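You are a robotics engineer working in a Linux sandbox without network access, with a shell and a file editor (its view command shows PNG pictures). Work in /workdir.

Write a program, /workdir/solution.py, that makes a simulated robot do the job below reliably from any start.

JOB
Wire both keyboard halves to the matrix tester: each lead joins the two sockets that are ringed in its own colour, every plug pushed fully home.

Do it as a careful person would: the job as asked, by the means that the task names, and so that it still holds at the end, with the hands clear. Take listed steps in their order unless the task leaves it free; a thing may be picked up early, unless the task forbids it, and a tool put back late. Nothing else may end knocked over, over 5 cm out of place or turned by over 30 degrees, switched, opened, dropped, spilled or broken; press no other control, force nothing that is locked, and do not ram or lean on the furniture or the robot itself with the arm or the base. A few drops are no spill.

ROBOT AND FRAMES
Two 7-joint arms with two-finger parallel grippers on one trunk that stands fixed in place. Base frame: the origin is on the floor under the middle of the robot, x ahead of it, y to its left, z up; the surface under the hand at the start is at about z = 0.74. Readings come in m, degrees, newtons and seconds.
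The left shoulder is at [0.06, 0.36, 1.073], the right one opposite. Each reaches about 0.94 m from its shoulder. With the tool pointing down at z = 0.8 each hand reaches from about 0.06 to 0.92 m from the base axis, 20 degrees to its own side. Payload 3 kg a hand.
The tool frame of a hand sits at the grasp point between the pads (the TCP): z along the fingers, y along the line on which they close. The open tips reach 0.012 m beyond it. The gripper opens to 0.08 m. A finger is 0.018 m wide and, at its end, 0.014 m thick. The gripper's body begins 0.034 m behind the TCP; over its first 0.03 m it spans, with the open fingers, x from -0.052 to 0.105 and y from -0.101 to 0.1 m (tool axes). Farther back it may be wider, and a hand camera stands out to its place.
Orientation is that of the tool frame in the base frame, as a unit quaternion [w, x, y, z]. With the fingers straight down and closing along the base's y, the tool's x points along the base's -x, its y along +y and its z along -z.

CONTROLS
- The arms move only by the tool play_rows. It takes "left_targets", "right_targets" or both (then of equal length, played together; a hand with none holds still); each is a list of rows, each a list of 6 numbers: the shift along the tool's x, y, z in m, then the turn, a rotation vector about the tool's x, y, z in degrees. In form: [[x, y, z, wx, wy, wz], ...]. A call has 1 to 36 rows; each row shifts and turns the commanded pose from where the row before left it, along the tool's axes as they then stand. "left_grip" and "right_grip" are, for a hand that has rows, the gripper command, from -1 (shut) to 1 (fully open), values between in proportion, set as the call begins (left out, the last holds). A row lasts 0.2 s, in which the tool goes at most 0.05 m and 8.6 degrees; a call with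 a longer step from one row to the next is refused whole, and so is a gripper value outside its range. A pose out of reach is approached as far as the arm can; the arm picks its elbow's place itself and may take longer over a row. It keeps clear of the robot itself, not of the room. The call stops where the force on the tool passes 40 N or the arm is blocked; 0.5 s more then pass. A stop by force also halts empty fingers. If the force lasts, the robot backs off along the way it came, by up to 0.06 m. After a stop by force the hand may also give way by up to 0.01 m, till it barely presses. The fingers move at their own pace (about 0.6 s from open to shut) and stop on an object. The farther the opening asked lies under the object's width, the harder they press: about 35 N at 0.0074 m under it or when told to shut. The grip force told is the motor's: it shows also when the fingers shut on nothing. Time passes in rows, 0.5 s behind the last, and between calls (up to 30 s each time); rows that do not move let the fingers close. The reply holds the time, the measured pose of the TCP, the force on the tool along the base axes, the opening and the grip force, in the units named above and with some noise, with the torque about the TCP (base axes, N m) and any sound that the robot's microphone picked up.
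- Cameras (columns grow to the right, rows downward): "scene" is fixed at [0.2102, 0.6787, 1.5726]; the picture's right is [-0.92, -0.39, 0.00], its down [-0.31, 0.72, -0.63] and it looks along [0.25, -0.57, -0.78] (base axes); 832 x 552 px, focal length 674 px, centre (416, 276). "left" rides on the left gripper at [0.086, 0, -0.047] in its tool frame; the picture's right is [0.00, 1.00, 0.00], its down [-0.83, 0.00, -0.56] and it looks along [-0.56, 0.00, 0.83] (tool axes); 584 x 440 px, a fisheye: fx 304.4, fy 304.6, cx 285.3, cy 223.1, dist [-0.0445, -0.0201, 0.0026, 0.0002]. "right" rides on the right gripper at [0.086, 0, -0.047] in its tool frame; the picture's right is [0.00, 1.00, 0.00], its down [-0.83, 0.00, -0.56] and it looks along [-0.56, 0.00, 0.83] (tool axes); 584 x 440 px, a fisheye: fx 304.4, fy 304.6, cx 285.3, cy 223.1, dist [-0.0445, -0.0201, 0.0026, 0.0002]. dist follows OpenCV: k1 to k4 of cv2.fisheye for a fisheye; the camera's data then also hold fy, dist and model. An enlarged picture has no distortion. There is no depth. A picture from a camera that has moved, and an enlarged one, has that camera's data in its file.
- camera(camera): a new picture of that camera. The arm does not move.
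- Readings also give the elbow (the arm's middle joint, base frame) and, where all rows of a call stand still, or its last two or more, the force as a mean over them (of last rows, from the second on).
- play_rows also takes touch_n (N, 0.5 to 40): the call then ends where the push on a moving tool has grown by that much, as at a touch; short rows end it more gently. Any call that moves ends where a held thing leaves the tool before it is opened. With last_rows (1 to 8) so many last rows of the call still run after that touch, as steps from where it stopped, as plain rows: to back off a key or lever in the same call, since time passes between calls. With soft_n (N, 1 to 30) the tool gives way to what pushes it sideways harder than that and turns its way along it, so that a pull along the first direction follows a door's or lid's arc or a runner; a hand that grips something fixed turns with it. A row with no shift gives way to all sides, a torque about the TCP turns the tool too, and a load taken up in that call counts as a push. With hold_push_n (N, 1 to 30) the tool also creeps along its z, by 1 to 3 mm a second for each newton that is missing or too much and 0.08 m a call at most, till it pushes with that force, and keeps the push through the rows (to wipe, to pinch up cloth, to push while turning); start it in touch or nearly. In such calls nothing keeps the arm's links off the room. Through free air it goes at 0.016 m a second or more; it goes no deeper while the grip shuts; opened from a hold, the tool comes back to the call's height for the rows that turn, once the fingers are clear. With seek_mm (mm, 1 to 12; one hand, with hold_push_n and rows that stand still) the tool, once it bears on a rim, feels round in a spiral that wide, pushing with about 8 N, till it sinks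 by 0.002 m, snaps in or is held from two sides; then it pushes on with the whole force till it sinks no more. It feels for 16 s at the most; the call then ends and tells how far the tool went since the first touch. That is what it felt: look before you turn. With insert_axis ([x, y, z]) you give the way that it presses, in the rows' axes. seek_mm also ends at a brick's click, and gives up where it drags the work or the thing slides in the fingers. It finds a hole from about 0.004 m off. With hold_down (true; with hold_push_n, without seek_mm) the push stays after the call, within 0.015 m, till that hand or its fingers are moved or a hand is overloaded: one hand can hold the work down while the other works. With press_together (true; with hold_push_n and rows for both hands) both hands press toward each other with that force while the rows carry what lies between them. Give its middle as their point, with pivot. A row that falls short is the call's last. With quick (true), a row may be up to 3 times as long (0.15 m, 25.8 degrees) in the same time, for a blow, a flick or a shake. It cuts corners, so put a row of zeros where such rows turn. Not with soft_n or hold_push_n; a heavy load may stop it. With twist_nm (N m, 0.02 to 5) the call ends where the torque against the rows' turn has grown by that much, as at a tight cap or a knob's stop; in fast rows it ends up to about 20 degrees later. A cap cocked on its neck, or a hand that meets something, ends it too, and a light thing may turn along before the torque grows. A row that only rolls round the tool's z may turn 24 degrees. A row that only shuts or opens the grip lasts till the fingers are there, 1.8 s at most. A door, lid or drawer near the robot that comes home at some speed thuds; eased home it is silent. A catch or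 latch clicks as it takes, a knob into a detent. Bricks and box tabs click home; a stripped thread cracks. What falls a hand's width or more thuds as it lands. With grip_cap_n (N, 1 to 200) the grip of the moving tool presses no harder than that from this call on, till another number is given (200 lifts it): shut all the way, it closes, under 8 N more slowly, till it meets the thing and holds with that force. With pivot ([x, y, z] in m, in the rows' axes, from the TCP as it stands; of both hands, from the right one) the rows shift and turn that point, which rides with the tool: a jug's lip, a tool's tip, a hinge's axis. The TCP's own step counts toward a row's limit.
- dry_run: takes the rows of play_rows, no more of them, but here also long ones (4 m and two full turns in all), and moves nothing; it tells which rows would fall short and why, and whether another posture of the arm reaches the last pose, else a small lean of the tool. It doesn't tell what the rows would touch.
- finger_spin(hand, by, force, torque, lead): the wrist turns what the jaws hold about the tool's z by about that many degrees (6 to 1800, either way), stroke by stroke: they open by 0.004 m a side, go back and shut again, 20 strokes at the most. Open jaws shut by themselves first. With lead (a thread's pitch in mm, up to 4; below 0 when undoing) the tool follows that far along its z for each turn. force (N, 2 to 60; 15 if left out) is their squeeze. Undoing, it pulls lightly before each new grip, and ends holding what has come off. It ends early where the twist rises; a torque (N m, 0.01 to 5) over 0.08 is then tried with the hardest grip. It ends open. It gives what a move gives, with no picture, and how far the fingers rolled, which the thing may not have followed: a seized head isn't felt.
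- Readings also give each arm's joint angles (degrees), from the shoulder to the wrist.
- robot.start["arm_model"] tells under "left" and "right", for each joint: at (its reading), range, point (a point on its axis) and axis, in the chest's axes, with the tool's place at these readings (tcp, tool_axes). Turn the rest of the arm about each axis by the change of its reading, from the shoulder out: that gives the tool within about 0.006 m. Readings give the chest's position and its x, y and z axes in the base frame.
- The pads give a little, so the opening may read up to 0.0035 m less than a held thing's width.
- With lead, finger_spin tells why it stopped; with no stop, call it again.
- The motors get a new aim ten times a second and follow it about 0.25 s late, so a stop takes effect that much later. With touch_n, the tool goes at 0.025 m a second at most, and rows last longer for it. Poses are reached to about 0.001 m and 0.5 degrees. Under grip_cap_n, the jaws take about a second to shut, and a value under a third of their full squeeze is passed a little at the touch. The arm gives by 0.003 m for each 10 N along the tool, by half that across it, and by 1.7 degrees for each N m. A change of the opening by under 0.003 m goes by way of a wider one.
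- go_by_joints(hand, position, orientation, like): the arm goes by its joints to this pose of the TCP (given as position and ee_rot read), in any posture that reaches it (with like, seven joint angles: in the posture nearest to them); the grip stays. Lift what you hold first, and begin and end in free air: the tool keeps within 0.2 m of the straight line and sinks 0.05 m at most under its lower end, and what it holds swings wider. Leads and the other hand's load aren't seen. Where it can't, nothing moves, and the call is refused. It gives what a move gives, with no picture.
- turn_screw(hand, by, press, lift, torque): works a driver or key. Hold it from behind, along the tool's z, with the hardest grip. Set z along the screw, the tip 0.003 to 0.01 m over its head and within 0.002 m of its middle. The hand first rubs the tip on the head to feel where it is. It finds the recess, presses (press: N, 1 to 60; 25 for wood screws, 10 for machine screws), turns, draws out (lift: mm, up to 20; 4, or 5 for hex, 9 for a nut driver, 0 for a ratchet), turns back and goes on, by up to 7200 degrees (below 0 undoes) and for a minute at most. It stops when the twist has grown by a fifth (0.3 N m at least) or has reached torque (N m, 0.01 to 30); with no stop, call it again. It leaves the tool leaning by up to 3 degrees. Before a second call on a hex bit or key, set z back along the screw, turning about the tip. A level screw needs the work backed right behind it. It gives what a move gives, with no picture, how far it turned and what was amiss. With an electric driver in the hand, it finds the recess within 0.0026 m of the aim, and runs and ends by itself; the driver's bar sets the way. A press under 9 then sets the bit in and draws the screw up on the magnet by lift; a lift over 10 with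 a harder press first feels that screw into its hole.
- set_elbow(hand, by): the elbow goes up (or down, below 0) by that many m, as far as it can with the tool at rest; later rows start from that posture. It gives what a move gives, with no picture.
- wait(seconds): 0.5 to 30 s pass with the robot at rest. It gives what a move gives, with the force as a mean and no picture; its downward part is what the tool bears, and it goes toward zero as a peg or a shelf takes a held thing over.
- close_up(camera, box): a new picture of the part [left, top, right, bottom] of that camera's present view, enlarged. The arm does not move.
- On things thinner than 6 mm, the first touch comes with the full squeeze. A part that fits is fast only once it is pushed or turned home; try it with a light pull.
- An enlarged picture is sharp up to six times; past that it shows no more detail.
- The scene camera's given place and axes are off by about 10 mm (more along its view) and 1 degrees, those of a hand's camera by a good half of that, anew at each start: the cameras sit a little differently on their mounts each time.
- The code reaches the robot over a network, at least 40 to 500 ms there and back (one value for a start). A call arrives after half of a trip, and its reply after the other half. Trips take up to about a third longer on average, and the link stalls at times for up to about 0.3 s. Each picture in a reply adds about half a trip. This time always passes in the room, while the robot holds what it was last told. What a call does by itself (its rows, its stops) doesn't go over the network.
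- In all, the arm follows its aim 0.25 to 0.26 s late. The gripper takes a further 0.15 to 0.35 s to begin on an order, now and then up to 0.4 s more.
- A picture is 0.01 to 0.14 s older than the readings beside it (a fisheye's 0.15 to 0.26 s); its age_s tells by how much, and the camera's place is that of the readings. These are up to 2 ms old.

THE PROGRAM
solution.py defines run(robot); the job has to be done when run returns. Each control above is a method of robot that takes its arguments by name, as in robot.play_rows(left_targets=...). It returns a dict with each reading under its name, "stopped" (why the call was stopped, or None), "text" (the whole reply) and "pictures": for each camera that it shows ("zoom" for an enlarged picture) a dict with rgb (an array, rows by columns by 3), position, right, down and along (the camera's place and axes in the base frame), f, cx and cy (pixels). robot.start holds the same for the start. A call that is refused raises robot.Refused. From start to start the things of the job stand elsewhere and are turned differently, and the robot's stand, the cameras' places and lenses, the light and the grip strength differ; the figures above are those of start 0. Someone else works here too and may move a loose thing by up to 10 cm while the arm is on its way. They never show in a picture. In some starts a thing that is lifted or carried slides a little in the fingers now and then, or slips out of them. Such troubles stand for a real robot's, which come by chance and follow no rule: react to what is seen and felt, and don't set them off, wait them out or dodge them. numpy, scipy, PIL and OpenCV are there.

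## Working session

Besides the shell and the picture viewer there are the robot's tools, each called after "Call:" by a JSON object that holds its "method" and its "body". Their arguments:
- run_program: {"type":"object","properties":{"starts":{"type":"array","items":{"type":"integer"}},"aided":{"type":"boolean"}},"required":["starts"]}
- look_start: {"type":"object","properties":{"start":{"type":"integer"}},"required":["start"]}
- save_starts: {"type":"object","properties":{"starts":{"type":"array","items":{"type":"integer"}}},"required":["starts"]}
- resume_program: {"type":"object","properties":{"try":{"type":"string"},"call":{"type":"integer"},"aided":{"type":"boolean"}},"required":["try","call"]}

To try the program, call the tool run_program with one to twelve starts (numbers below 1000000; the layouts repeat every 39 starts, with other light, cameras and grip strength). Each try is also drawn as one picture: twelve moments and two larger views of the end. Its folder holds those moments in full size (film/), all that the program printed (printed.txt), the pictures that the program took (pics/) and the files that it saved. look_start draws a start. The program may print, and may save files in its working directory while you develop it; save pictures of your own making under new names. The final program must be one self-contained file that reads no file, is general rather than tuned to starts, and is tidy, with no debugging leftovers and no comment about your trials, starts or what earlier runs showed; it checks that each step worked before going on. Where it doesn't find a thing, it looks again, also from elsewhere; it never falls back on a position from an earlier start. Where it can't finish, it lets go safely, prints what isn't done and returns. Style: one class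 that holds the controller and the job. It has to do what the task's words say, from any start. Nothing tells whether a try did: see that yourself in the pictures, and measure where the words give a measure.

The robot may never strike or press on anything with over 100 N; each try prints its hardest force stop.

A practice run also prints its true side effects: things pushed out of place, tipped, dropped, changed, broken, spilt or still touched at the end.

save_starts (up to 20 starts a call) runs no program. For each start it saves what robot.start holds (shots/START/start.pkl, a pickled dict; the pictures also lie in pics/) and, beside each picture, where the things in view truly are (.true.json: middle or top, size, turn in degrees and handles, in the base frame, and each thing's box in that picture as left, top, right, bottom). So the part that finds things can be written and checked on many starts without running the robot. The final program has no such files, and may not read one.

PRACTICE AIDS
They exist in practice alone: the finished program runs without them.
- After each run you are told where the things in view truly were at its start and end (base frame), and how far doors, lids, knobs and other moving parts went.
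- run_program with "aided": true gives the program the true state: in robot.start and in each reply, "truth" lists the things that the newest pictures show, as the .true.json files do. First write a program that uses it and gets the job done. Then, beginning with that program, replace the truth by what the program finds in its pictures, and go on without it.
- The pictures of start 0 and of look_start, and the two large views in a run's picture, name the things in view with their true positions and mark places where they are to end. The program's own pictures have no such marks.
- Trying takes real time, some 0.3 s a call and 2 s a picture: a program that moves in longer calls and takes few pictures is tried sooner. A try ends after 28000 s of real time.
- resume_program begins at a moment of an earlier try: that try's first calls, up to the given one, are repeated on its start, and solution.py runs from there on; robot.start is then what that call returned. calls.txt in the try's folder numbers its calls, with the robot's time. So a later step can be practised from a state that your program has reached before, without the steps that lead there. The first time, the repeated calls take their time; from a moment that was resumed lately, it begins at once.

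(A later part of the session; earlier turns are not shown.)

```bash
cd /workdir && cat src/c_plan.py && cat src/z_dev.py && cat src/y_faults.py && cat show.sh build.sh
```

```text
# ---------------------------------------------------------------------------- planning

def make_path(poses, step, turn):
    """Straight lines through the poses, in pieces of at most that step and turn."""
    path = [poses[0]]
    for pose in poses[1:]:
        change = pose - path[-1]
        count = np.ceil(max(np.linalg.norm(change[:3]) / step, np.abs(change[3:]).sum() / turn))
        path.extend(np.linspace(path[-1], pose, max(int(count), 1) + 1)[1:])
    return path


def make_rows(path):
    rows = []
    for before, after in zip(path, path[1:]):
        back = tool_axes(before[3:]).T
        spin = Rotation.from_matrix(back @ tool_axes(after[3:])).as_rotvec(degrees=True)
        rows.append(np.r_[back @ (after - before)[:3], spin].tolist())
    return rows


def shifted(pose, shift):
    return np.r_[pose[:3] + shift, pose[3:]]


def look_pose(camera, yaw, pitch):
    """The pose that puts the hand's camera at the given place."""
    return np.r_[camera - tool_axes((yaw, pitch, 0)) @ CAMERA_IN_TOOL, yaw, pitch, 0]


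def strain(hand, pose):
    """How awkward a pose is for an arm: zero if easy, infinite if surely out of reach."""
    fingers = tool_axes(pose[3:])[:, 2]
    arm = pose[:3] - WRIST_BACK * fingers - SHOULDER * [1, SIDE[hand], 1]
    outward = unit(arm * [1, 1, 0])
    length = np.linalg.norm(arm - WRIST_ASIDE * unit(outward - (outward @ fingers) * fingers))
    far, near = length - LONGEST_ARM, SHORTEST_ARM - length
    twist = abs(SIDE[hand] * (pose[3] - bearing(arm)) - WRIST_MIDDLE) - WRIST_RANGE
    if far > 0 or near > 0 or twist > 25 or -SIDE[hand] * pose[1] > REACH_ACROSS:
        return np.inf
    return 150 * max(far + 0.025, 0) + 40 * max(near + 0.04, 0) + 0.1 * max(twist + 10, 0)


def gripper_room(bench, pose, seated_u):
    """How far the gripper can sink from a pose before it nears a box, a key or a seated plug."""
    u, d, h = to_bench(bench, pose[:3] + UNDERSIDE @ tool_axes(pose[3:]).T)
    over_box = (np.abs(u) < BOX_U + 0.003) & (d < 0.003)
    over_keys = over_box & (np.abs(u) > KEYS_U) & (d < KEYS_D)
    over_plug = (np.abs(u[:, None] - seated_u) < 0.008).any(1) & (d < 0.04)
    tops = [np.inf, KEYS_H + 0.004, BOX_H + 0.0003, SOCKET_H + BARREL_RADIUS + 0.002]
    return np.min(h - np.select([u < WALL_U, over_keys, over_box, over_plug], tops, -np.inf))


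def clutter(chart, plug):
    """Whether a cable lies beside a plug or across its sleeve, and whether it can't be taken."""
    def covered(layer, along, aside):
        aside = np.arange(*aside, 0.001)
        spots = grid(np.arange(*along, 0.001), np.r_[-aside, aside])
        points = plug.middle + spots @ heading(plug.yaw + np.array([0, 90]))
        return chart_at(chart, layer, points).sum()

    cables = other_leads(chart.leads, plug.colour)
    solid = other_leads(chart.barrels, plug.colour) | chart.bulky
    fingers = (-0.013, 0.0075)
    return Record(beside=covered(cables, fingers, (0.004, 0.025)) > 12,
                  across=covered(cables, (-0.045, -0.013), (0.0005, 0.002)) > 8,
                  blocked=(covered(solid, fingers, (0.004, 0.024)) > 25
                           or covered(cables, fingers, (0.0005, 0.004)) > 24))


def grasp_pose(bench, plug, angles, seated_u):
    """The lowest pose for taking a lying plug, and how far the fingertips reach past its axis."""
    axes = tool_axes(angles)
    centre = plug.middle + (BARREL / 2 - GRIP_BEHIND_NOSE) * heading(plug.yaw)
    corner = np.abs(axes[2, :2]) @ [FINGER_WIDTH / 2, OPENING / 2 + FINGER_THICKNESS]
    depth = (BARREL_RADIUS - corner - TABLE_CLEARANCE) / -axes[2, 2]
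    pose = np.r_[centre + (depth - FINGER_TIP) * axes[:, 2], angles]
    lift = np.clip(-gripper_room(bench, pose, seated_u), 0, 1)
    return shifted(pose, lift * UP), depth - lift


def socket_pose(bench, socket, pitch, standoff=0.0):
    """The pose that holds a plug in the usual way with its nose this far before the socket."""
    angles = (bench.yaw, pitch, 0)
    centre = socket.centre - (standoff + GRIP_BEHIND_NOSE) * heading(bench.yaw)
    return np.r_[centre + (BARREL_RADIUS - FINGER_TIP) * tool_axes(angles)[:, 2], angles]


def holds(bench, socket):
    """The hands and pitches with which a plug can be pushed into a socket, each with a cost."""
    for hand, pitch in itertools.product(SIDE, (0, 5, 10, 14)):
        cost = (0.1 * pitch + 20 * (hand != socket.hand)
                + strain(hand, socket_pose(bench, socket, pitch, -0.004)))
        if cost < np.inf:
            yield Record(hand=hand, pitch=pitch, cost=cost)


def grasps(bench, plug, socket, seated_u):
    """The ways to take a lying plug to a socket.  Near a box the hand rolls away from it."""
    away = np.sign(wrap(plug.yaw - bench.yaw))
    for hold in holds(bench, socket):
        pose, depth = None, SHALLOWEST_GRIP
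        for roll in (0, 3, 6, 8, 9, 10, 11, 12):
            rolled = grasp_pose(bench, plug, (plug.yaw, hold.pitch, -away * roll), seated_u)
            if rolled[1] > depth:
                pose, depth = rolled
            elif pose is not None:
                break
        for turn in (-360, 0, 360) if pose is not None else ():
            turned = pose + [0, 0, 0, turn, 0, 0]
            cost = (max(strain(hold.hand, shifted(turned, lift * UP)) for lift in (0, TRAVEL_H))
                    + hold.cost + 1200 * max(SOUND_GRIP - depth, 0)
                    + 0.03 * max(abs(turned[3] - bench.yaw) - 150, 0))
            if cost < np.inf:
                yield Record(hand=hold.hand, pose=turned, plug=plug, socket=socket, cost=cost)


def cheapest(options):
    return min(options, key=lambda option: option.cost, default=None)


def laying_path(point, yaw, pitch):
    """The poses that put a hanging lead's tail down at a point and draw the lead out from it."""
    return [np.r_[point + reach * heading(yaw) + (height - BARREL_RADIUS) * UP, yaw, pitch, 0]
            for reach, height in LAYING]


def best_landing(chart, socket, seated_u):
    """Where to lay the tail of a lead that goes into this socket first, with a cost."""
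    bench = chart.bench
    to_cable, to_bulk = (ndimage.distance_transform_edt(~layer) / 1000 for layer in (
        other_leads(chart.leads, socket.colour),
        other_leads(chart.barrels, socket.colour) | chart.bulky))
    start = to_base(bench, socket.u, STANDOFF + GRIP_BEHIND_NOSE, BARREL_RADIUS)
    side = np.sign(socket.mate.u - socket.u)
    best = Record(cost=np.inf)
    for yaw in bench.yaw + 180 - side * np.arange(30, 90, 2):
        landing, back = start + LANDING_REACH * heading(yaw), wrap(yaw + 180)
        tail = start + TAIL_REACH * heading(yaw) - 0.015 * heading(bench.yaw)
        u, d, _ = to_bench(bench, landing)
        if abs(u) > BOX_U + 0.11 or not 0.07 < d < 0.26:
            continue
        around = tail + grid(*[spread(0.015, 0.0075)] * 2, [0])
        cost = (100 * np.maximum(0.032 - chart_at(chart, to_cable, around), 0).mean()
                + 400 * np.maximum(0.04 - chart_at(chart, to_bulk, around), 0).mean()
                + sum(60 * max(0.07 - np.linalg.norm(tail - spot), 0) for spot in socket.tails)
                + min(max(strain(socket.hand, pose) for pose in laying_path(landing, back, 0)), 15))
        for aside in (-0.015, 0.015) if cost < best.cost else ():
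            plug = Record(middle=tail + aside * heading(bench.yaw), yaw=bench.yaw + side * 92)
            grasp = cheapest(grasps(bench, plug, socket.mate, seated_u))
            cost += min(grasp.cost, 10) / 2 if grasp else 6
        if cost < best.cost:
            best = Record(cost=cost, point=landing, tail=tail, yaw=back)
    return best


# ---- development logging
import time, pickle, traceback, sys
np.set_printoptions(suppress=True, precision=4, linewidth=200)
_LOG = open("log.txt", "w", buffering=1)
_T0 = time.time()
_N = [0]
_W = [None]
def log(*a):
    print(*a, file=_LOG)
def _short(v):
    if isinstance(v, Record):
        return "{" + " ".join(f"{k}={COLOURS[x] if k == 'colour' and np.isscalar(x) else _short(x)}" for k, x in vars(v).items() if k not in ("mate", "view", "leads", "barrels", "bulky", "points", "us", "ds", "rgb", "bare", "bench", "axes", "focal", "dist", "light", "centre", "tails", "seated")) + "}"
    if isinstance(v, (list, tuple)):
        return "[" + ", ".join(_short(x) for x in v[:2]) + ("...]" if len(v) > 2 else "]")
    if isinstance(v, (float, np.floating)):
        return "%.4g" % v
    if isinstance(v, np.ndarray):
        return "(" + " ".join("%.4f" % x if abs(x) < 2 and k < 3 else "%.1f" % x for k, x in enumerate(v.ravel()[:8])) + ")"
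    return str(v)[:60]
_call0 = Wiring.call
def _call(self, control, **arguments):
    reply = _call0(self, control, **arguments)
    _N[0] += 1
    h = self.hand
    if control == "play_rows":
        log("  #%d t=%.0f/%.0f %s %d rows" % (_N[0], reply["time_s"], time.time() - _T0, h[0], len(arguments[h + "_targets"])), _short(self.pose()),
            "err", np.round((self.pose() - self.aim)[:3] * 1e3, 1), "F", reply[h + "_force"], "w", reply[h + "_width"], "j3=%.0f,%.0f,%.0f,%.0f ey=%.3f" % (*np.array(reply[h + "_joint angles"])[[0, 1, 2, 6]], reply[h + "_elbow"][1]), "SHORT " + reply["text"].split("out of reach")[1][:120].replace("\n", " ") if "out of reach" in reply["text"] else "",
            *[f"{k[-4:]}={v:.2g}" for k, v in arguments.items() if "targets" not in k], "STOP " + reply["stopped"][11:100] if reply["stopped"] else "", reply.get("heard") or "")
    else:
        log("  #%d %s" % (_N[0], control), {k: v for k, v in arguments.items() if k in ("camera", "box")}, *([np.round(arguments["like"]), np.round(reply[h + "_joint angles"]), np.round((self.pose() - self.aim)[:3] * 1e3, 1), reply["time_s"], reply["stopped"], reply.get("heard")] if control == "go_by_joints" else []))
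        if control != "go_by_joints":
            if "truth" in reply and _W[0] is not None:
                log("     truth", [(t["centre"], t.get("tilt")) for t in reply["truth"] if t["name"] == COLOURS[_W[0]] + " plug"])
            _STATE["pics"][_N[0]] = {h: self.pose()}
    return reply
Wiring.call = _call
_reaches = Wiring.reaches
def _reaches2(self, *poses):
    _N[0] += 1
    r = _reaches(self, *poses)
    if not r: log("  #%d dry" % _N[0], r)
    return r
Wiring.reaches = _reaches2
_STATE = {"pics": {}, "events": [], "seated": {}}
def _trace(owner, name, show=True, result=True):
    f = owner[name] if isinstance(owner, dict) else getattr(owner, name)
    def g(*a, **k):
        args = a if isinstance(owner, dict) else a[1:]
        if name == "pick": _W[0] = args[0].plug.colour
        if name == "unplug": _W[0] = args[0].colour
        if show: log(">", name, *[_short(x) for x in args])
        if name in ("insert", "pick"): _STATE["events"].append((name, _N[0], pickle.loads(pickle.dumps(args))))
        t = time.process_time()
        try:
            r = f(*a, **k)
        except Setback as e:
            if not getattr(e, "told", 0): log("!!", name, e)
            e.told = 1
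            raise
        if result and (r is not None or name == "seat_gap"): log("<", name, _short(r), "cpu %.1f" % (time.process_time() - t))
        if not isinstance(owner, dict):
            s = a[0]
            _STATE["seated"][_N[0]] = [(x.seated, list(x.tails)) for x in s.sockets]
            _STATE.update(mount=s.mount, table=s.table, bench=s.bench, sockets=s.sockets)
            pickle.dump(_STATE, open("state.pkl", "wb"))
        return r
    if isinstance(owner, dict): owner[name] = g
    else: setattr(owner, name, g)
for _n in ("find_sockets", "calibrate_hand", "survey", "pick", "carry", "insert", "let_go", "inspect", "unplug", "park", "fetch"):
    if hasattr(Wiring, _n): _trace(Wiring, _n, True, _n == "inspect")
for _n in ("home_pose", "enter", "press_home", "wire_one"):
    _trace(Wiring, _n, False, _n != "wire_one")
for _n in ("fit_held", "seat_gap"):
    _trace(globals(), _n, False)
_fp, _ch = fit_plug, Wiring.choices
def fit_plug(view, colour, middle, yaw, search, turn):
    r = _fp(view, colour, middle, yaw, search, turn)
    if turn < 180: log("    fit", _short(r))
    return r
def _choices(self, chart, sockets):
    t = time.process_time()
    r = _ch(self, chart, sockets)
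    log("    choices cpu %.1f" % (time.process_time() - t), *["%s(%.0f,%.0f)>%.0f:%.1f%s" % (COLOURS[g.plug.colour][:2], *np.array(to_bench(self.bench, g.plug.middle))[:2] * 1e3, g.socket.u * 1e3, g.cost, "?" * int(g.doubtful)) for g in sorted(r, key=lambda g: g.cost)[:7]])
    return r
Wiring.choices = _choices
_run = run
def run(robot):
    try:
        _run(robot)
    except BaseException:
        log(traceback.format_exc())
        raise
    log("END real %.0f" % (time.time() - _T0))


# ---- fault injection (development only)
_FR = [None]
_FETCHED = [0]
_play0 = Wiring.play
def _play(self, pose, *a, **k):
    if _FR[0] is None:
        _FR[0] = np.random.default_rng(int(abs(self.robot.start["left_position"][0] * 1e4 + self.robot.start["left_force"][0] * 10)) + FAULT_SEED)
    if self.held and "touch_n" not in k and "opening" not in k and self.aim[2] > 0.80 and _FR[0].random() < FAULT_P:
        log("!! FAULT drop at", _short(self.aim))
        self.call("play_rows", **{self.hand + "_targets": [[0.0] * 6], self.hand + "_grip": -0.6})
        self.call("play_rows", **{self.hand + "_targets": [[0.0] * 6], self.hand + "_grip": -1})
    return _play0(self, pose, *a, **k)
Wiring.play = _play
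_close0 = Wiring.close_on_plug
def _close(self, nose, axis):
    if self.aim[2] < 0.765 and _FR[0].random() < FAULT_SLIDE:
        along, up, tilt = _FR[0].uniform(-0.005, 0.005), _FR[0].uniform(0, 0.003), _FR[0].uniform(-8, 12)
        log("!! FAULT slide %.1f %.1f %.0f" % (along * 1e3, up * 1e3, tilt))
        before = self.pose()
        self.play(self.aim + np.r_[along * axis + up * UP, 0, tilt, 0], step=0.002, touch_n=4)
        _close0(self, nose, axis)
        centred = tool_axes(before[3:]) * [1, 0, 1]
        self.held = Record(nose=(nose - before[:3]) @ centred, axis=unit(axis @ centred))
        self.play(self.aim + np.r_[0.008 * UP, 0, 0, 0]); self.play(self.aim - np.r_[0, 0, 0, 0, tilt, 0])
    else:
        _close0(self, nose, axis)
Wiring.close_on_plug = _close
_choices0 = Wiring.choices
def _choices1(self, chart, sockets):
    r = _choices0(self, chart, sockets)
    f = [g for g in r if g.fetch and not g.doubtful]
    if FAULT_FETCH and not _FETCHED[0] and r:
        for socket in sockets:
            other = Record(**{**vars(socket), "hand": "left" if socket.hand == "right" else "right"})
            for g in r:
                if g.socket is socket and g.landing and not g.doubtful and not _FETCHED[0] and len(self.tried) > 6:
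                    alt = cheapest([x for x in grasps(self.bench, g.plug, socket, self.seated_u()) if x.hand != socket.hand])
                    if alt:
                        g.hand, g.pose, g.cost, g.fetch = alt.hand, alt.pose, -1, True
                        _FETCHED[0] = 1
                        log("!! FAULT fetch")
    return r
Wiring.choices = _choices1
show () { sed -n "/#$2 /,/#$3 /p" runs/$1/log.txt | grep -v "truth \[\]\|go_by" | sed -E 's/ j3=.* ey=[-0-9.]+//; s/\((left|right) hand\): the force on the tool//; s/ t=([0-9]+)\/[0-9]+/ t\1/; s/ cpu [0-9.]+//; s/ err \[[^]]*\]//' | cut -c1-${4:-150}; }
#!/bin/sh
cd /workdir
cat src/a_head.py src/b_vision.py src/c_plan.py src/d_job.py > solution.py
if [ "$1" = faults ]; then echo "FAULT_P, FAULT_SLIDE, FAULT_FETCH, FAULT_SEED = $2" >> solution.py; cat src/y_faults.py >> solution.py; fi
if [ "$1" != final ]; then cat src/z_dev.py >> solution.py; fi
python3 -m py_compile solution.py && wc -l solution.py
```

```bash
cd /workdir && cat src/b_vision.py
```

```text
# ---------------------------------------------------------------------------- geometry

def unit(vectors):
    return vectors / np.maximum(np.linalg.norm(vectors, axis=-1, keepdims=True), 1e-12)


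def heading(yaw, climb=0.0):
    """The unit vector(s) of a compass direction and a climb."""
    yaw, climb = np.broadcast_arrays(np.radians(yaw), np.radians(climb))
    return np.stack([np.cos(yaw) * np.cos(climb), np.sin(yaw) * np.cos(climb), np.sin(climb)], -1)


def bearing(vector):
    return np.degrees(np.arctan2(vector[1], vector[0]))


def wrap(angle):
    return (angle + 180) % 360 - 180


def tool_axes(angles):
    """At zero the fingers point down with the camera toward the robot; pitch leans them ahead."""
    yaw, pitch, roll = angles
    return Rotation.from_euler("ZXY", [yaw, roll, 180 - pitch], degrees=True).as_matrix()


def grid(*ranges):
    """All combinations of the given values, one to a row."""
    return np.stack(np.meshgrid(*ranges, indexing="ij"), -1).reshape(-1, len(ranges))


def spread(half, step):
    return step * np.arange(-round(half / step), round(half / step) + 1)


def to_base(bench, u, d, h=0.0):
    u, d, h = (np.asarray(value, float)[..., None] for value in (u, d, h))
    return bench.origin + u * heading(bench.yaw + 90) - d * heading(bench.yaw) + h * UP


def to_bench(bench, points):
    offset = points - bench.origin
    return offset @ heading(bench.yaw + 90), -offset @ heading(bench.yaw), offset @ UP


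# ---------------------------------------------------------------------------- cameras

def make_view(picture, mount):
    """A picture with its camera; mount corrects the camera's given place (shift, then turn)."""
    axes = Rotation.from_matrix(np.transpose([picture[k] for k in ("right", "down", "along")]))
    return Record(rgb=picture["rgb"],
                  position=np.asarray(picture["position"]) + axes.apply(mount[:3]),
                  axes=(axes * Rotation.from_rotvec(mount[3:])).as_matrix(),
                  focal=np.array([picture["f"], picture.get("fy", picture["f"])]),
                  centre=np.array([picture["cx"], picture["cy"]]),
                  dist=picture["dist"] if picture.get("model") == "fisheye" else None)


def project(view, points):
    local = (points - view.position) @ view.axes
    if view.dist is None:
        scale = 1 / np.maximum(local[..., 2], 1e-6)
    else:
        off_axis = np.maximum(np.hypot(local[..., 0], local[..., 1]), 1e-9)
        angle = np.arctan2(off_axis, local[..., 2])
        scale = angle * np.polyval([*view.dist[::-1], 1], angle ** 2) / off_axis
    return local[..., :2] * scale[..., None] * view.focal + view.centre


def sample(view, image, points):
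    """What an image of this view holds where it shows the points; zero outside of it."""
    pixels = project(view, points).astype(np.float32).reshape(-1, 2)
    padded = np.pad(pixels, ((0, -len(pixels) % 1024), (0, 0))).reshape(-1, 1024, 2)
    values = cv2.remap(image, padded, None, cv2.INTER_LINEAR).reshape(-1, *image.shape[2:])
    return values[:len(pixels)].reshape(points.shape[:-1] + image.shape[2:])


# ---------------------------------------------------------------------------- colours

def chroma(rgb, table):
    """How a colour departs from the table's, whatever its brightness."""
    ratio = (rgb + 4) / (table + 4)
    return ratio / ratio.mean(-1, keepdims=True) - 1


TINT_CHROMA = (TINTS / TINTS.mean(-1, keepdims=True) - 1).astype(np.float32)


def lead_amounts(rgb, table, shade):
    """For each lead's colour, how fully each pixel shows it; shade is the table's light there."""
    tint = chroma(rgb, table).astype(np.float32)
    strength = np.linalg.norm(tint, axis=-1)
    agreement = unit(tint) @ unit(TINT_CHROMA).T
    amounts = np.clip(tint @ TINT_CHROMA.T / (TINT_CHROMA ** 2).sum(1) * 2.2 - 0.45, 0, 1)
    nearest = agreement[..., :WHITE].argmax(-1)
    for colour in range(WHITE):
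        amounts[..., colour] *= (nearest == colour) & (strength > 0.13)
    light = (rgb / table).min(-1) / shade
    coloured = cv2.dilate(amounts[..., :WHITE].max(-1), np.ones((3, 3)))
    amounts[..., WHITE] *= (np.clip((light - 0.8) / 0.3, 0, 1) * (strength < 0.25)
                            * (agreement[..., WHITE] > 0.75) * (coloured < 0.5))
    amounts[rgb.max(-1) < 14] = 0
    return np.ascontiguousarray(np.moveaxis(amounts, -1, 0))


def table_shade(rgb, table):
    """How brightly the table is lit around each pixel."""
    light = cv2.resize((rgb / table).mean(-1).astype(np.float32), None, fx=1 / 8, fy=1 / 8,
                       interpolation=cv2.INTER_AREA)
    tint = cv2.resize(np.linalg.norm(chroma(cv2.blur(rgb, (3, 3)), table), axis=-1),
                      light.shape[::-1], interpolation=cv2.INTER_AREA)
    bare = (tint < 0.07).astype(np.float32)
    usual = np.median(light[bare > 0]) if bare.any() else np.median(light)
    bare *= light > 0.45 * usual
    blurred = [cv2.GaussianBlur(a, (0, 0), 3) for a in (light * bare, bare)]
    return cv2.resize((blurred[0] + 0.02 * usual) / (blurred[1] + 0.02), rgb.shape[1::-1])


def read_colours(view, table):
    """Adds to a view the leads' colours, the bare table and the light on a scale of ratios."""
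    view.table = table
    view.light = np.log(cv2.GaussianBlur(view.rgb, (0, 0), 1) + 15)
    rgb = cv2.GaussianBlur(view.rgb, (0, 0), 0.6 if view.dist is not None else 1.2)
    shade = table_shade(rgb, table)
    view.leads = lead_amounts(rgb, table, shade)
    light = (rgb / table).mean(-1) / shade
    tint = np.linalg.norm(chroma(cv2.blur(rgb, (3, 3)), table), axis=-1)
    view.bare = ((tint < 0.09) & (light > 0.5) & (light < 1.25)).astype(np.float32)
    return view


# ---------------------------------------------------------------------------- sockets

def find_bench(view):
    """The row of coloured labels on the dark boxes gives the sockets' rough place, or None."""
    xs, ys = np.arange(1.0, 0.35, -0.002), np.arange(0.7, -0.7, -0.002)
    points = grid(xs, ys, [TABLE_Z + BOX_H]).reshape(len(xs), len(ys), 3)
    light = np.log(sample(view, view.rgb, points).max(-1) + 8)
    label = cv2.erode(cv2.blur(light, (3, 1)), np.ones((3, 7)))
    beside, behind = cv2.blur(light, (3, 5)), cv2.blur(light, (11, 1))
    around = np.maximum.reduce([np.roll(beside, 9, 1), np.roll(beside, -9, 1),
                                np.roll(behind, 7, 0)])
    contrast = cv2.dilate(np.clip(label - around, 0, 0.7), np.ones((3, 3)))
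    contrast = cv2.GaussianBlur(contrast, (0, 0), 1)
    best, bench = 4.0, None
    for yaw in spread(25, 0.5):
        shifts = np.round(SOCKET_U[:, None] * heading(yaw + 90)[:2] / 0.002).astype(int)
        total = sum(np.roll(contrast, shift, (0, 1)) for shift in shifts)
        if total.max() > best:
            best = total.max()
            origin = points.reshape(-1, 3)[total.argmax()] + LABEL_D * heading(yaw) - BOX_H * UP
            bench = Record(origin=origin, yaw=yaw)
    return bench


def fit_ring(view, centre, yaw, search):
    """The true centre and the colour of the ring that is expected at centre, or None."""
    across = heading(yaw + 90)
    turns = np.linspace(0, 2 * np.pi, 48, endpoint=False)
    spokes = np.cos(turns)[:, None] * across + np.sin(turns)[:, None] * UP
    light = np.log(view.rgb.max(-1) + 5)
    places = centre + grid(*[spread(search, 0.001)] * 2) @ np.array([across, UP])
    inside, outside = (sample(view, light, places[:, None] + radius * spokes).mean(-1)
                       for radius in (RING_RADIUS - 0.002, RING_RADIUS + 0.002))
    centre = places[np.argmax(inside - outside)]
    radii = RING_RADIUS + spread(0.004, 0.0001)
    model = np.c_[np.cos(turns), np.sin(turns), np.ones(len(turns))]
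    for _ in range(2):
        values = sample(view, view.rgb, centre + spokes[:, None] * radii[:, None])
        colour, face = np.median(values[:, :10], (0, 1)), np.median(values[:, -10:], (0, 1))
        step = colour - face
        if step.max() < 8:
            return None
        edge = radii[0] + 0.0001 * (np.clip((values - face) @ step / (step @ step), 0, 1).sum(1)
                                    - 0.5)
        good = np.ones(len(turns), bool)
        for _ in range(3):
            fit = np.linalg.lstsq(model[good], edge[good], rcond=None)[0]
            miss = np.abs(edge - model @ fit)
            good = miss < max(3.5 * np.median(miss), 1e-4)
        centre = centre + fit[0] * across + fit[1] * UP
    if np.sqrt(np.mean(miss ** 2)) > 0.0005 or abs(fit[2] - RING_RADIUS) > 0.0015:
        return None
    return Record(centre=centre, colour=colour)


def calibrate(pictures, bench, socket_u):
    """Fits the bench and a camera's mount to the rings at socket_u in that camera's pictures.
    Also gives the colours in which each ring was seen."""
    def unpack(x):
        bench = Record(origin=x[:3], yaw=np.degrees(x[3]))
        return (bench, to_base(bench, socket_u, 0, SOCKET_H),
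                [make_view(picture, x[4:]) for picture in pictures])

    def misses(x):
        _, centres, views = unpack(x)
        expected = np.array([project(view, centres) for view in views])
        return np.r_[(expected[seen] - pixels).ravel(), 20 * x[4:]]

    x = np.r_[bench.origin, np.radians(bench.yaw), np.zeros(6)]
    for search in (0.016, 0.005, 0.002):
        bench, centres, views = unpack(x)
        rings = [[fit_ring(view, centre, bench.yaw, search) for centre in centres]
                 for view in views]
        seen = np.array([[ring is not None for ring in row] for row in rings])
        pixels = np.reshape([project(view, ring.centre) for view, row in zip(views, rings)
                             for ring in row if ring], (-1, 2))
        result = least_squares(misses, x, loss="soft_l1", f_scale=0.3, x_scale=1e-3)
        x = result.x
    seen[seen.copy()] = np.hypot(*result.fun[:-6].reshape(-1, 2).T) < 1
    colours = [[rings[row][column].colour for row in np.flatnonzero(seen[:, column])]
               for column in range(len(socket_u))]
    return unpack(x)[0], x[4:], colours


# ---------------------------------------------------------------------------- plugs

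def plug_points(view, noses, axes, stations, margin):
    """The stations, each on either side of each plug, moved outward by margin."""
    sight = unit(view.position - noses + axes * BARREL / 2)
    side = unit(np.cross(axes, sight))
    top = np.cross(side, axes) * np.where((sight * axes).sum(-1, keepdims=True) < 0, 1, -1)
    back, radius, turn = np.array([(back, radius, either) for back, radius, turn in stations
                                   for either in (turn, 180 - turn)]).T[..., None]
    rim = np.cos(np.radians(turn)) * side[:, None] + np.sin(np.radians(turn)) * top[:, None]
    return noses[:, None] - back * axes[:, None] + np.maximum(radius + margin, 0) * rim


def plug_match(view, colour, middles, axes, margin):
    """Near 1 where a plug of that colour fills the outline and ends at it."""
    def along_outline(margin):
        stations = [(back, BARREL_RADIUS, 0) for back in np.linspace(0.003, 0.023, 5)]
        stations += [(-margin, BARREL_RADIUS, turn) for turn in (25, 45, 65)]
        stations += [(BARREL + margin, BARREL_RADIUS, turn) for turn in (-15, -35)]
        stations += [(0.032, 0.0033, 0), (0.035, 0.0029, 0), (0.04, CABLE_RADIUS, 0),
                     (0.045, CABLE_RADIUS, 0)]
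        points = plug_points(view, middles + axes * BARREL / 2, axes, stations, margin)
        return sample(view, view.leads[colour], points).mean(-1)

    return along_outline(-margin) - along_outline(margin)


def fit_plug(view, colour, middle, yaw, search, turn):
    """Fits a plug that lies on the table near the given middle of its barrel."""
    for half, step, half_turn, turn_step, margin in ((search, 0.002, turn, 10, 0.002),
                                                     (0.002, 0.001, 8, 4, 0.0015),
                                                     (0.0008, 0.0004, 3, 1.5, 0.001)):
        tries = grid(spread(half, step), spread(half, step), [0], spread(half_turn, turn_step))
        scores = plug_match(view, colour, middle + tries[:, :3], heading(yaw + tries[:, 3]), margin)
        best = tries[scores.argmax()]
        middle, yaw = middle + best[:3], wrap(yaw + best[3])
    match = plug_match(view, colour, middle[None], heading([yaw]), 0.002)[0]
    return Record(colour=colour, middle=middle, yaw=yaw, match=match)


def silhouette(view, plug):
    """How fully each pixel of a close view has the colour of the given plug's sleeve."""
    rgb = cv2.GaussianBlur(view.rgb, (0, 0), 1)
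    sleeve = plug.nose - np.linspace(0.028, 0.036, 17)[:, None] * plug.axis + 0.002 * UP
    own = np.median(sample(view, rgb, sleeve), 0)
    tint = chroma(own, view.table)
    alike = chroma(rgb, view.table) @ tint / max(tint @ tint, 0.005)
    light = rgb @ own / max(own @ own, 1) / (0.4 if np.linalg.norm(tint) < 0.25 else 0.15)
    return (np.clip(2 * alike - 0.5, 0, 1) * np.clip(2 * light - 1.5, 0, 1)).astype(np.float32)


def fall(view, image, plugs, stations, width, margin=0.0):
    """By how much an image falls across the stations of the plugs, moved outward by margin."""
    inside, outside = (sample(view, image, plug_points(view, *plugs, stations, margin + offset))
                       for offset in (-width, width))
    return inside - outside


def rear_match(view, shape, plugs):
    """Near 1 for the plugs whose rear outline is that of a silhouette."""
    return np.mean([fall(view, shape, plugs, REAR_OUTLINE, w) for w in (0.0003, 0.0006)], (0, 2))


def fit_held(view, expected):
    """Fits the plug between the fingers: first its two ends, then all of its edges."""
    side = unit(np.cross(expected.axis, UP))
    frame = np.array([expected.axis, side, np.cross(side, expected.axis)])
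    doubt = np.array([0.003, 0.0015, 0.0007, 0.04, 0.1])
    shape = silhouette(view, expected)

    def posed(x):
        return (expected.nose + x[:3] @ frame)[None], unit(expected.axis + x[3:] @ frame[1:])[None]

    def ends(noses, axes):
        return noses - np.array([[0.001], [0.03]]) * axes

    def pixels(x, margin=0.0):
        stations = FRONT_ARC + SLEEVE_FOOT + REAR_OUTLINE
        return project(view, plug_points(view, *posed(x), stations, margin)[0])

    def edges(x, margin):
        arcs = fall(view, view.light, posed(x), FRONT_ARC + SLEEVE_FOOT, 0.0001, margin)
        outline = fall(view, shape, posed(x), REAR_OUTLINE, 0.00015, margin)
        return np.r_[14 * arcs[0].max(-1), 2.5 * outline[0]]

    across = np.array([side, np.cross(side, unit(expected.nose - view.position))])
    shifts = grid(spread(0.003, 0.00025), spread(0.009, 0.00015)) @ across
    tries = expected.nose + shifts, np.tile(expected.axis, (len(shifts), 1))
    front = np.clip(fall(view, view.light, tries, FRONT_ARC, 0.00015).max(-1), 0, 0.35)
    best = [np.sqrt(front).mean(1).argmax(), rear_match(view, shape, tries).argmax()]
    seen = project(view, ends(expected.nose, expected.axis) + shifts[best])
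    x = least_squares(lambda x: np.r_[(project(view, ends(*posed(x))) - seen).ravel(), x / doubt],
                      np.zeros(5), x_scale=doubt).x
    for reach in (0.0007, 0.0004):
        margins = spread(reach, 0.00005)
        strength = np.array([edges(x, margin) for margin in margins])
        spots = np.array([pixels(x, margin) for margin in margins])
        seen = spots[strength.argmax(0), np.arange(spots.shape[1])]
        weight = np.clip(strength.max(0), 0, 1)
        normals = unit(spots[-1] - spots[0]) * weight[:, None] / 1.5
        result = least_squares(lambda x: np.r_[((pixels(x) - seen) * normals).sum(1), x / doubt],
                               x, loss="cauchy", x_scale=doubt)
        x = result.x
    return Record(nose=posed(x)[0][0], axis=posed(x)[1][0],
                  match=np.mean(weight * (np.abs(result.fun[:-5]) < 1.3)))


def seat_gap(view, socket, yaw):
    """How far the nose of the plug in a socket stands off from it; None if no plug is there."""
    ahead = heading(yaw)
    tries = grid(np.arange(-0.002, PIN, 0.0002), spread(0.001, 0.00025))
    noses = socket.centre + tries @ heading(yaw + np.array([180, 90]))
    plugs = noses, np.tile(ahead, (len(noses), 1))
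    shape = silhouette(view, Record(nose=socket.centre - 0.002 * ahead, axis=ahead))
    front = np.clip(fall(view, view.light, plugs, FRONT_ARC, 0.0003).max(-1), 0, 0.35)
    best = (rear_match(view, shape, plugs) + np.sqrt(front).mean(1)).argmax()
    body = noses[best] - np.linspace(0.02, 0.034, 15)[:, None] * ahead
    return tries[best, 0] if sample(view, view.leads[socket.colour], body).mean() > 0.5 else None


def wider_than(mask, width):
    disc = cv2.getStructuringElement(cv2.MORPH_ELLIPSE, (width, width))
    return cv2.morphologyEx(mask.astype(np.uint8), cv2.MORPH_OPEN, disc, borderValue=0) > 0


def make_chart(view, bench, u, d):
    """The table from above at a pixel a millimetre, between the limits u and d."""
    us, ds = np.arange(*u, 0.001), np.arange(*d, 0.001)
    points = to_base(bench, us[None], ds[:, None], 0.004)
    leads = np.array([sample(view, amount, points) for amount in view.leads])
    return Record(view=view, bench=bench, us=us, ds=ds, points=points, leads=leads,
                  barrels=np.array([wider_than(amount > 0.6, 9) for amount in leads]),
                  bulky=wider_than(sample(view, view.bare, points) < 0.5, 29))


def other_leads(layers, colour):
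    return np.delete(layers, colour, 0).max(0) > 0.5


def chart_at(chart, layer, points):
    """A layer's values under the points; beyond the chart's edge, those at the edge."""
    u, d, _ = to_bench(chart.bench, points)
    index = [(d - chart.ds[0]) * 1000, (u - chart.us[0]) * 1000]
    return ndimage.map_coordinates(layer, index, order=0, mode="nearest")


def find_plugs(chart, colour):
    """The plugs of one colour that lie on the charted part of the table, best first."""
    blobs = cv2.GaussianBlur(chart.leads[colour], (0, 0), 4.5)
    peaks = np.argwhere((blobs == cv2.dilate(blobs, np.ones((15, 15)))) & (blobs > 0.42))
    plugs = []
    for row, column in sorted(peaks, key=lambda peak: -blobs[tuple(peak)])[:14]:
        middle = to_base(chart.bench, chart.us[column], chart.ds[row], BARREL_RADIUS)
        plugs.append(fit_plug(chart.view, colour, middle, 0, 0.008, 180))
    kept = []
    for plug in sorted(plugs, key=lambda plug: -plug.match):
        if plug.match > PLUG_MATCH and all(np.linalg.norm(plug.middle - other.middle) > 0.012
                                           for other in kept):
            kept.append(plug)
    return kept
```

```bash
cd /workdir && . ./show.sh; show 015_start88 1100 1135 260
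```

```text
  #1100 camera {'camera': 'left'}
     truth [([0.497, 0.174, 0.746], 90), ([0.473, 0.484, 0.792], 92)]
    fit {colour=yellow middle=(0.4960 0.1750 0.7459) yaw=-34 match=0.7705}
  #1101 t1654 l 15 rows (0.4926 0.1758 0.7653 -33.8 -0.2 -0.1) F [1.0, 0.4, 4.2] w 0.0187  ch_n=6  
  #1102 t1655 l 5 rows (0.4931 0.1761 0.7641 -33.9 -0.1 -0.0) F [2.5, -0.5, 2.9] w 0.0184  ch_n=3 STOP row 3  changed by as much as was asked; the commanded p 
!! pick the hand met something on its way down
> let_go
  #1103 t1656 l 1 rows (0.4932 0.1761 0.7641 -33.9 -0.1 -0.0) F [1.4, -0.2, 2.9] w 0.0184  grip=-0.53  
  #1104 t1657 l 2 rows (0.4941 0.1773 0.8359 -33.9 -0.2 -0.1) F [-0.3, 0.4, 0.2] w 0.0185   
> survey left 0.2 0.17
  #1105 t1659 l 8 rows (0.4662 0.1489 0.9841 -0.0 -20.0 0.1) F [-0.6, 0.3, 0.5] w 0.0795  grip=1  
  #1106 camera {'camera': 'left'}
     truth [([0.497, 0.174, 0.746], 90), ([0.473, 0.484, 0.792], 92)]
    choices ye(230,86)>207:54.7? ye(582,95)>207:54.7? ye(230,86)>57:54.7? ye(582,95)>57:54.7?
> survey left 0.02 0.21
  #1107 t1663 l 3 rows (0.4473 0.0613 0.9849 -0.0 -20.0 0.2) F [0.2, 0.2, -0.9] w 0.0795  grip=1  
  #1108 t1664 l 4 rows (0.4277 -0.0309 0.9866 -0.1 -20.0 0.1) F [0.6, -0.6, 0.7] w 0.0795  grip=1  
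  #1109 camera {'camera': 'left'}
     truth [([0.497, 0.174, 0.746], 90), ([0.473, 0.484, 0.792], 92)]
    choices ye(225,79)>207:54.6? ye(225,79)>57:54.6?
> survey left 0.36 0.13
  #1110 t1667 l 3 rows (0.4515 0.0824 0.9860 -0.1 -20.0 -0.1) F [-0.5, -0.1, -0.3] w 0.0795  grip=1  
  #1111 t1668 l 3 rows (0.4821 0.1972 0.9855 -0.1 -20.0 -0.2) F [-0.4, -0.3, 0.1] w 0.0795  grip=1  
  #1112 t1670 l 4 rows (0.5055 0.3122 0.9838 -0.1 -20.0 -0.0) F [0.1, -0.4, -0.3] w 0.0795  grip=1  
  #1113 camera {'camera': 'left'}
     truth [([0.497, 0.174, 0.746], 90), ([0.473, 0.484, 0.792], 92)]
    choices ye(226,79)>207:54.6? ye(226,79)>57:54.6? ye(559,101)>207:58.6? ye(559,101)>57:58.6?
> pick {hand=left pose=(0.4927 0.1764 0.7537 -34.0 0.0 0.0) plug={colour=yellow middle=(0.4952 0.1748 0.7459) yaw=-34 match=0.8106} socket={hand=left u=0.207 colour=yellow} cost=54.59 landing={cost=0 point=(0.3151 -0.1067 0.7459) tail=(0.3329 -0.0650 0.7459) y
  #1115 t1674 l 4 rows (0.4998 0.2428 0.9089 -17.1 -10.0 0.0) F [0.7, -0.2, -0.7] w 0.0191  grip=-0.53  
  #1116 t1676 l 5 rows (0.4924 0.1768 0.8389 -33.8 -0.2 0.2) F [0.5, 0.1, 1.0] w 0.0191  grip=-0.53  
  #1117 camera {'camera': 'left'}
     truth [([0.497, 0.174, 0.746], 90), ([0.473, 0.484, 0.792], 92)]
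    fit {colour=yellow middle=(0.4934 0.1776 0.7459) yaw=-38 match=0.8524}
  #1118 t1680 l 15 rows (0.4899 0.1816 0.7638 -37.9 -0.1 -0.1) F [-0.6, 0.2, 0.0] w 0.0191  ch_n=6  
  #1119 t1681 l 4 rows (0.4916 0.1772 0.7559 -37.9 0.1 -0.2) F [-0.1, 0.1, 0.2] w 0.0191  ch_n=3  
  #1120 t1682 l 4 rows (0.4907 0.1804 0.7545 -37.9 -0.0 0.5) F [-1.1, -0.6, -0.3] w 0.0191  ch_n=3  
  #1121 t1684 l 1 rows (0.4906 0.1801 0.7536 -38.4 -0.0 0.5) F [-0.5, -0.1, -0.6] w 0.0107  grip=-1  
> carry {hand=left u=0.207 colour=yellow} {cost=0 point=(0.3151 -0.1067 0.7459) tail=(0.3329 -0.0650 0.7459) yaw=51.83}
  #1122 t1684 l 2 rows (0.4912 0.1793 0.7657 -38.4 -0.0 0.5) F [-0.4, 0.1, -0.7] w 0.0107   
  #1123 t1686 l 3 rows (0.4917 0.1810 0.8377 -38.4 -0.0 0.5) F [1.3, 0.7, -1.2] w 0.0107   
  #1124 t1688 l 7 rows (0.4905 0.1816 0.8820 -37.8 1.5 2.1) F [7.2, 1.4, -10.8] w 0.0107  STOP row 5  passed its limit at 48 N (the readings are from  
!! carry the left hand did not get there
> let_go
  #1125 t1689 l 1 rows (0.4915 0.1816 0.8812 -37.8 1.5 2.1) F [5.6, 2.1, -9.3] w 0.0107   
  #1126 t1691 l 3 rows (0.4717 0.1821 0.8693 -36.9 3.3 2.2) F [10.3, 1.3, -9.8] w 0.0107  STOP row 3  passed its limit at 51 N (the readings are from  
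  #1127 t1697 l 29 rows (0.4710 0.1799 0.8129 -37.3 2.8 1.8) F [-1.0, 0.3, 0.6] w 0.0107  ch_n=3  
  #1128 t1704 l 29 rows (0.4698 0.1817 0.7539 -37.3 2.9 1.8) F [1.2, 1.1, 2.4] w 0.0107  ch_n=3  
  #1129 t1705 l 1 rows (0.4690 0.1810 0.7536 -37.3 2.8 1.8) F [-0.4, 1.1, 0.1] w 0.0184  grip=-0.53  
  #1130 t1706 l 3 rows (0.4694 0.1797 0.8392 -37.2 2.9 1.8) F [-1.1, -0.2, -1.0] w 0.0185   
> survey left 0.2 0.17
  #1131 t1708 l 9 rows (0.4666 0.1476 0.9859 -0.6 -20.6 0.1) F [-1.6, 0.2, 1.0] w 0.0799  grip=1  
  #1132 camera {'camera': 'left'}
     truth [([0.482, 0.172, 0.747], 84), ([0.487, 0.456, 0.793], 94)]
    choices ye(223,94)>207:4.7 ye(556,82)>207:4.7 ye(223,94)>57:4.7 ye(556,82)>57:4.7
> pick {hand=left pose=(0.4778 0.1748 0.7537 -32.5 0.0 0.0) plug={colour=yellow middle=(0.4804 0.1732 0.7459) yaw=-32.5 match=0.8836} socket={hand=left u=0.207 colour=yellow} cost=4.728 landing={cost=0 point=(0.3151 -0.1067 0.7459) tail=(0.3329 -0.0650 0.7459)
  #1134 t1713 l 8 rows (0.4761 0.1735 0.8398 -33.0 -0.6 -0.1) F [-0.4, -0.1, -0.1] w 0.0191  grip=-0.53  
  #1135 camera {'camera': 'left'}
```

```bash
cd /workdir && . ./show.sh; show 015_start88 1056 1068 330; grep -n "passed its limit" runs/015_start88/log.txt | cut -c1-330; ls runs/015_start88 runs/015_start88/film
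```

```text
  #1056 t1585 l 4 rows (0.5137 0.3152 0.9831 0.0 -20.2 -0.1) F [-0.2, 0.0, 0.1] w 0.0801  grip=1  
  #1057 camera {'camera': 'left'}
     truth [([0.499, 0.159, 0.746], 90), ([0.473, 0.475, 0.792], 91)]
    choices ye(212,76)>207:64.3? ye(212,76)>57:64.3? ye(554,97)>207:74.5? ye(554,97)>57:74.5?
> pick {hand=left pose=(0.4959 0.1640 0.7564 -64.0 0.0 6.0) plug={colour=yellow middle=(0.4981 0.1617 0.7459) yaw=-64 match=0.9322} socket={hand=left u=0.207 colour=yellow} cost=63.93 landing={cost=0 point=(0.3151 -0.1067 0.7459) tail=(0.3329 -0.0650 0.7459) yaw=51.83} crossed=True fetch=False doubtful=True}
  #1059 t1589 l 6 rows (0.5025 0.2382 0.9103 -32.0 -10.3 2.8) F [0.6, 0.8, 0.2] w 0.0186  grip=-0.53  
  #1060 t1591 l 7 rows (0.4956 0.1651 0.8365 -63.8 -0.1 5.9) F [0.6, -0.7, 0.3] w 0.0186  grip=-0.53  
  #1061 camera {'camera': 'left'}
     truth [([0.499, 0.159, 0.746], 90), ([0.473, 0.475, 0.792], 91)]
    fit {colour=yellow middle=(0.4993 0.1615 0.7459) yaw=-65.5 match=0.9286}
  #1062 t1595 l 15 rows (0.4974 0.1656 0.7644 -65.2 -0.1 5.8) F [-0.5, -1.1, 1.4] w 0.0186  ch_n=6  
  #1063 t1597 l 3 rows (0.4971 0.1644 0.7599 -65.6 -0.1 6.2) F [0.5, 0.0, 1.0] w 0.0183  ch_n=3  
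  #1064 t1598 l 4 rows (0.4966 0.1643 0.7598 -65.6 -0.1 6.2) F [0.9, -0.1, 1.4] w 0.0186  ch_n=3 STOP row 3  changed by as much as was asked; the commanded p 
  #1065 t1599 l 1 rows (0.5004 0.1647 0.7805 -66.5 -0.2 6.8) F [3.0, 0.1, 3.2] w 0.0021  grip=-1 STOP row 1  passed its limit at 303 N (the readings are from 
  #1066 t1601 l 4 rows (0.4982 0.1646 0.7802 -66.6 -0.4 6.5) F [0.1, -0.1, 0.5] w 0.0  grip=-1  
!! pick the fingers did not close on one plug
> let_go
  #1067 t1602 l 1 rows (0.4982 0.1646 0.7801 -66.6 -0.4 6.5) F [0.4, -0.2, 0.1] w 0.019  grip=-0.53  
  #1068 t1603 l 2 rows (0.5009 0.1637 0.8393 -66.6 -0.4 6.6) F [-0.6, -0.2, -0.2] w 0.019   
1656:  #1065 t=1599/2684 l 1 rows (0.5004 0.1647 0.7805 -66.5 -0.2 6.8) err [ 3.8  0.4 20.7] F [3.0, 0.1, 3.2] w 0.0021 j3=27,23,-4,-26 ey=0.274  grip=-1 STOP row 1 (left hand): the force on the tool passed its limit at 303 N (the readings are from 
1756:  #1124 t=1688/2834 l 7 rows (0.4905 0.1816 0.8820 -37.8 1.5 2.1) err [-1.1  2.2 42. ] F [7.2, 1.4, -10.8] w 0.0107 j3=23,5,-0,-12 ey=0.315  STOP row 5 (left hand): the force on the tool passed its limit at 48 N (the readings are from  
1760:  #1126 t=1691/2842 l 3 rows (0.4717 0.1821 0.8693 -36.9 3.3 2.2) err [-18.8   0.5 -12.7] F [10.3, 1.3, -9.8] w 0.0107 j3=23,5,0,-10 ey=0.318  STOP row 3 (left hand): the force on the tool passed its limit at 51 N (the readings are from  
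runs/015_start88:
calls.txt
film
film.png
log.txt
pics
printed.txt
solution.py
state.pkl

runs/015_start88/film:
00_0s.png
01_54s.png
02_105s.png
03_170s.png
04_266s.png
05_416s.png
06_672s.png
07_834s.png
08_1027s.png
09_1267s.png
10_1560s.png
11_1893s.png
```

```bash
cd /workdir && . ./show.sh; show 015_start88 215 245 200
```

```text
  #215 t338 l 8 rows (0.4766 0.2685 0.9112 48.9 -9.6 -0.0) F [0.4, 0.4, 1.1] w 0.0193  grip=-0.53  
  #216 t341 l 9 rows (0.4858 0.3880 0.8394 97.9 -0.0 -0.2) F [-0.2, -0.6, -0.4] w 0.0193  grip=-0.53  
  #217 camera {'camera': 'left'}
     truth [([0.524, 0.045, 0.746], 90), ([0.484, 0.393, 0.746], 90)]
    fit {colour=yellow middle=(0.4854 0.3894 0.7459) yaw=99 match=1}
  #218 t345 l 15 rows (0.4852 0.3871 0.7636 99.3 0.1 -0.1) F [0.1, 0.4, -0.4] w 0.0193  ch_n=6  
  #219 t346 l 4 rows (0.4854 0.3871 0.7574 98.8 0.0 0.0) F [0.5, -0.1, -0.2] w 0.0193  ch_n=3  
  #220 t348 l 4 rows (0.4851 0.3856 0.7534 99.3 -0.0 -0.2) F [0.2, 0.1, -0.3] w 0.0193  ch_n=3  
  #221 t349 l 1 rows (0.4851 0.3856 0.7534 99.3 -0.0 -0.2) F [-0.6, 0.3, 0.1] w 0.0107  grip=-1  
> carry {hand=left u=0.207 colour=yellow} {cost=0.7998 point=(0.3850 -0.1490 0.7459) tail=(0.3917 -0.1006 0.7459) yaw=65.83}
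  #222 t350 l 2 rows (0.4848 0.3855 0.7644 99.3 0.0 0.0) F [-1.1, 0.4, 0.0] w 0.0107   
  #223 t351 l 3 rows (0.4855 0.3852 0.8376 99.3 0.0 0.0) F [-0.1, 0.0, -1.0] w 0.0107   
  #224 t353 l 7 rows (0.4590 0.3856 0.9884 99.3 0.1 -0.2) F [0.8, 1.1, 0.7] w 0.0107   
!! FAULT drop at (0.4609 0.3851 0.9900 98.9 -0.1 0.0)
  #225 t354 l 1 rows (0.4591 0.3856 0.9884 99.3 0.1 -0.2) F [-0.5, -0.1, -0.2] w 0.0157  grip=-0.6  
  #226 t355 l 1 rows (0.4591 0.3856 0.9884 99.3 0.1 -0.2) F [0.1, 0.3, 0.4] w 0.0  grip=-1  
  #227 t357 l 7 rows (0.4302 0.3840 1.1374 99.3 0.1 -0.2) F [0.9, 0.3, -0.8] w 0.0   
!! carry the plug has left the fingers
> let_go
  #228 t358 l 1 rows (0.4302 0.3840 1.1374 99.3 0.1 -0.2) F [0.2, 0.1, -0.5] w 0.0191  grip=-0.53  
  #229 t359 l 1 rows (0.4302 0.3840 1.1374 99.3 0.1 -0.2) F [-0.5, -0.5, 0.6] w 0.0191   
> survey left 0.2 0.17
  #230 t361 l 8 rows (0.4495 0.2678 1.0602 49.7 -9.6 -0.2) F [-0.5, -0.3, -0.3] w 0.0798  grip=1  
  #231 t364 l 9 rows (0.4667 0.1527 0.9826 0.3 -19.5 0.3) F [-0.1, -0.6, 0.0] w 0.0798  grip=1  
  #232 camera {'camera': 'left'}
     truth [([0.489, 0.157, 0.746], 90), ([0.476, 0.473, 0.792], 90)]
    choices ye(573,93)>207:5.4 ye(573,93)>57:5.6 re(354,157)>279:8.1 re(38,167)>279:8.1 gr(14,215)>243:9.3 re(354,157)>129:9.4 re(38,167)>129:9.4
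> pick {hand=left pose=(0.4804 0.5201 0.7537 61.5 0.0 0.0) plug={colour=yellow middle=(0.4818 0.5228 0.7459) yaw=61.5 match=0.6812} socket={hand=left u=0.207 colour=yellow} cost=5.448 landing={cost=0.
  #234 t371 l 4 rows (0.4699 0.2742 0.9343 20.7 -12.8 0.2) F [0.4, 0.0, -0.7] w 0.0188  grip=-0.53  
  #235 t373 l 4 rows (0.4738 0.3986 0.8856 40.9 -6.2 -0.3) F [0.3, 0.0, -0.4] w 0.0188  grip=-0.53  
  #236 t374 l 5 rows (0.4776 0.5237 0.8396 61.8 0.6 -0.4) F [0.2, 1.1, -0.5] w 0.0188  grip=-0.53  
  #237 camera {'camera': 'left'}
     truth [([0.489, 0.157, 0.746], 90), ([0.476, 0.473, 0.792], 90)]
    fit {colour=yellow middle=(0.4936 0.5114 0.7459) yaw=78.5 match=0.0699}
!! pick the plug does not lie as it was seen
> let_go
  #238 t376 l 1 rows (0.4779 0.5232 0.8393 61.7 0.6 -0.4) F [-0.2, 0.2, -0.1] w 0.0188  grip=-0.53  
  #239 t376 l 1 rows (0.4779 0.5232 0.8393 61.7 0.6 -0.4) F [0.4, -0.3, -0.5] w 0.0188   
> survey left 0.2 0.17
  #240 t378 l 4 rows (0.4752 0.3971 0.8869 41.1 -6.2 -0.2) F [-0.4, -0.3, 1.2] w 0.0796  grip=1  
  #241 t380 l 4 rows (0.4702 0.2710 0.9373 20.4 -12.9 0.4) F [0.9, -0.6, 0.3] w 0.0796  grip=1  
  #242 t382 l 5 rows (0.4676 0.1508 0.9846 -0.0 -19.7 0.1) F [-0.1, 0.1, -0.4] w 0.0796  grip=1  
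  #243 camera {'camera': 'left'}
     truth [([0.489, 0.157, 0.746], 90), ([0.476, 0.473, 0.792], 90)]
!! FAULT fetch
    choices gr(14,215)>243:-1.0 re(37,167)>279:8.2 re(353,157)>279:8.2 re(37,167)>129:9.3 re(353,157)>129:9.3 ye(571,95)>207:9.5 ye(571,95)>57:9.6
> pick {hand=right pose=(0.3582 -0.0327 0.7537 -84.0 0.0 0.0) plug={colour=green middle=(0.3586 -0.0357 0.7459) yaw=-84 match=0.9991} socket={hand=left u=0.243 colour=green} cost=-1 landing={cost=0 po
> park
  #244 t388 l 4 rows (0.4307 0.2653 1.0325 0.1 -9.8 0.1) F [0.0, -1.1, 0.2] w 0.0796   
  #245 t389 l 4 rows (0.3964 0.3793 1.0792 0.2 0.2 -0.0) F [0.8, -0.6, 0.3] w 0.0796   
```

View /workdir/runs/015_start88/film/10_1560s.png

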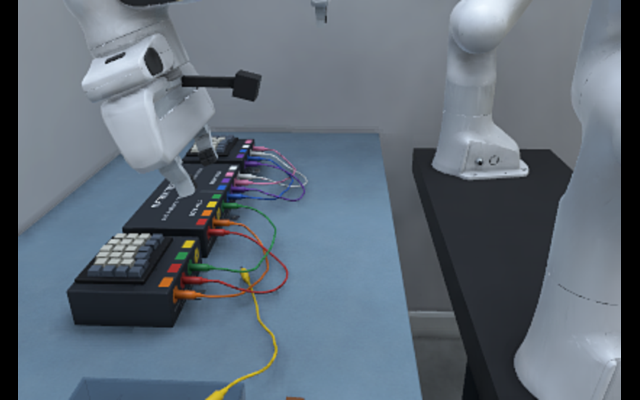

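```bash
cd /workdir && ls runs/015_start88/pics | grep -E "^(106|105|104)" | head -20; grep -n "^1065\|^1061\|^1064" runs/015_start88/calls.txt | cut -c1-400
```

```text
1041_left.json
1041_left.png
1044_left.json
1044_left.png
1049_left.json
1049_left.png
1053_left.json
1053_left.png
1063_zoom.json
1063_zoom.png
1067_zoom.json
1067_zoom.png
1061:1061 1591.3 s camera
1064:1064 1597.8 s play_rows
1065:1065 1599.2 s play_rows
```

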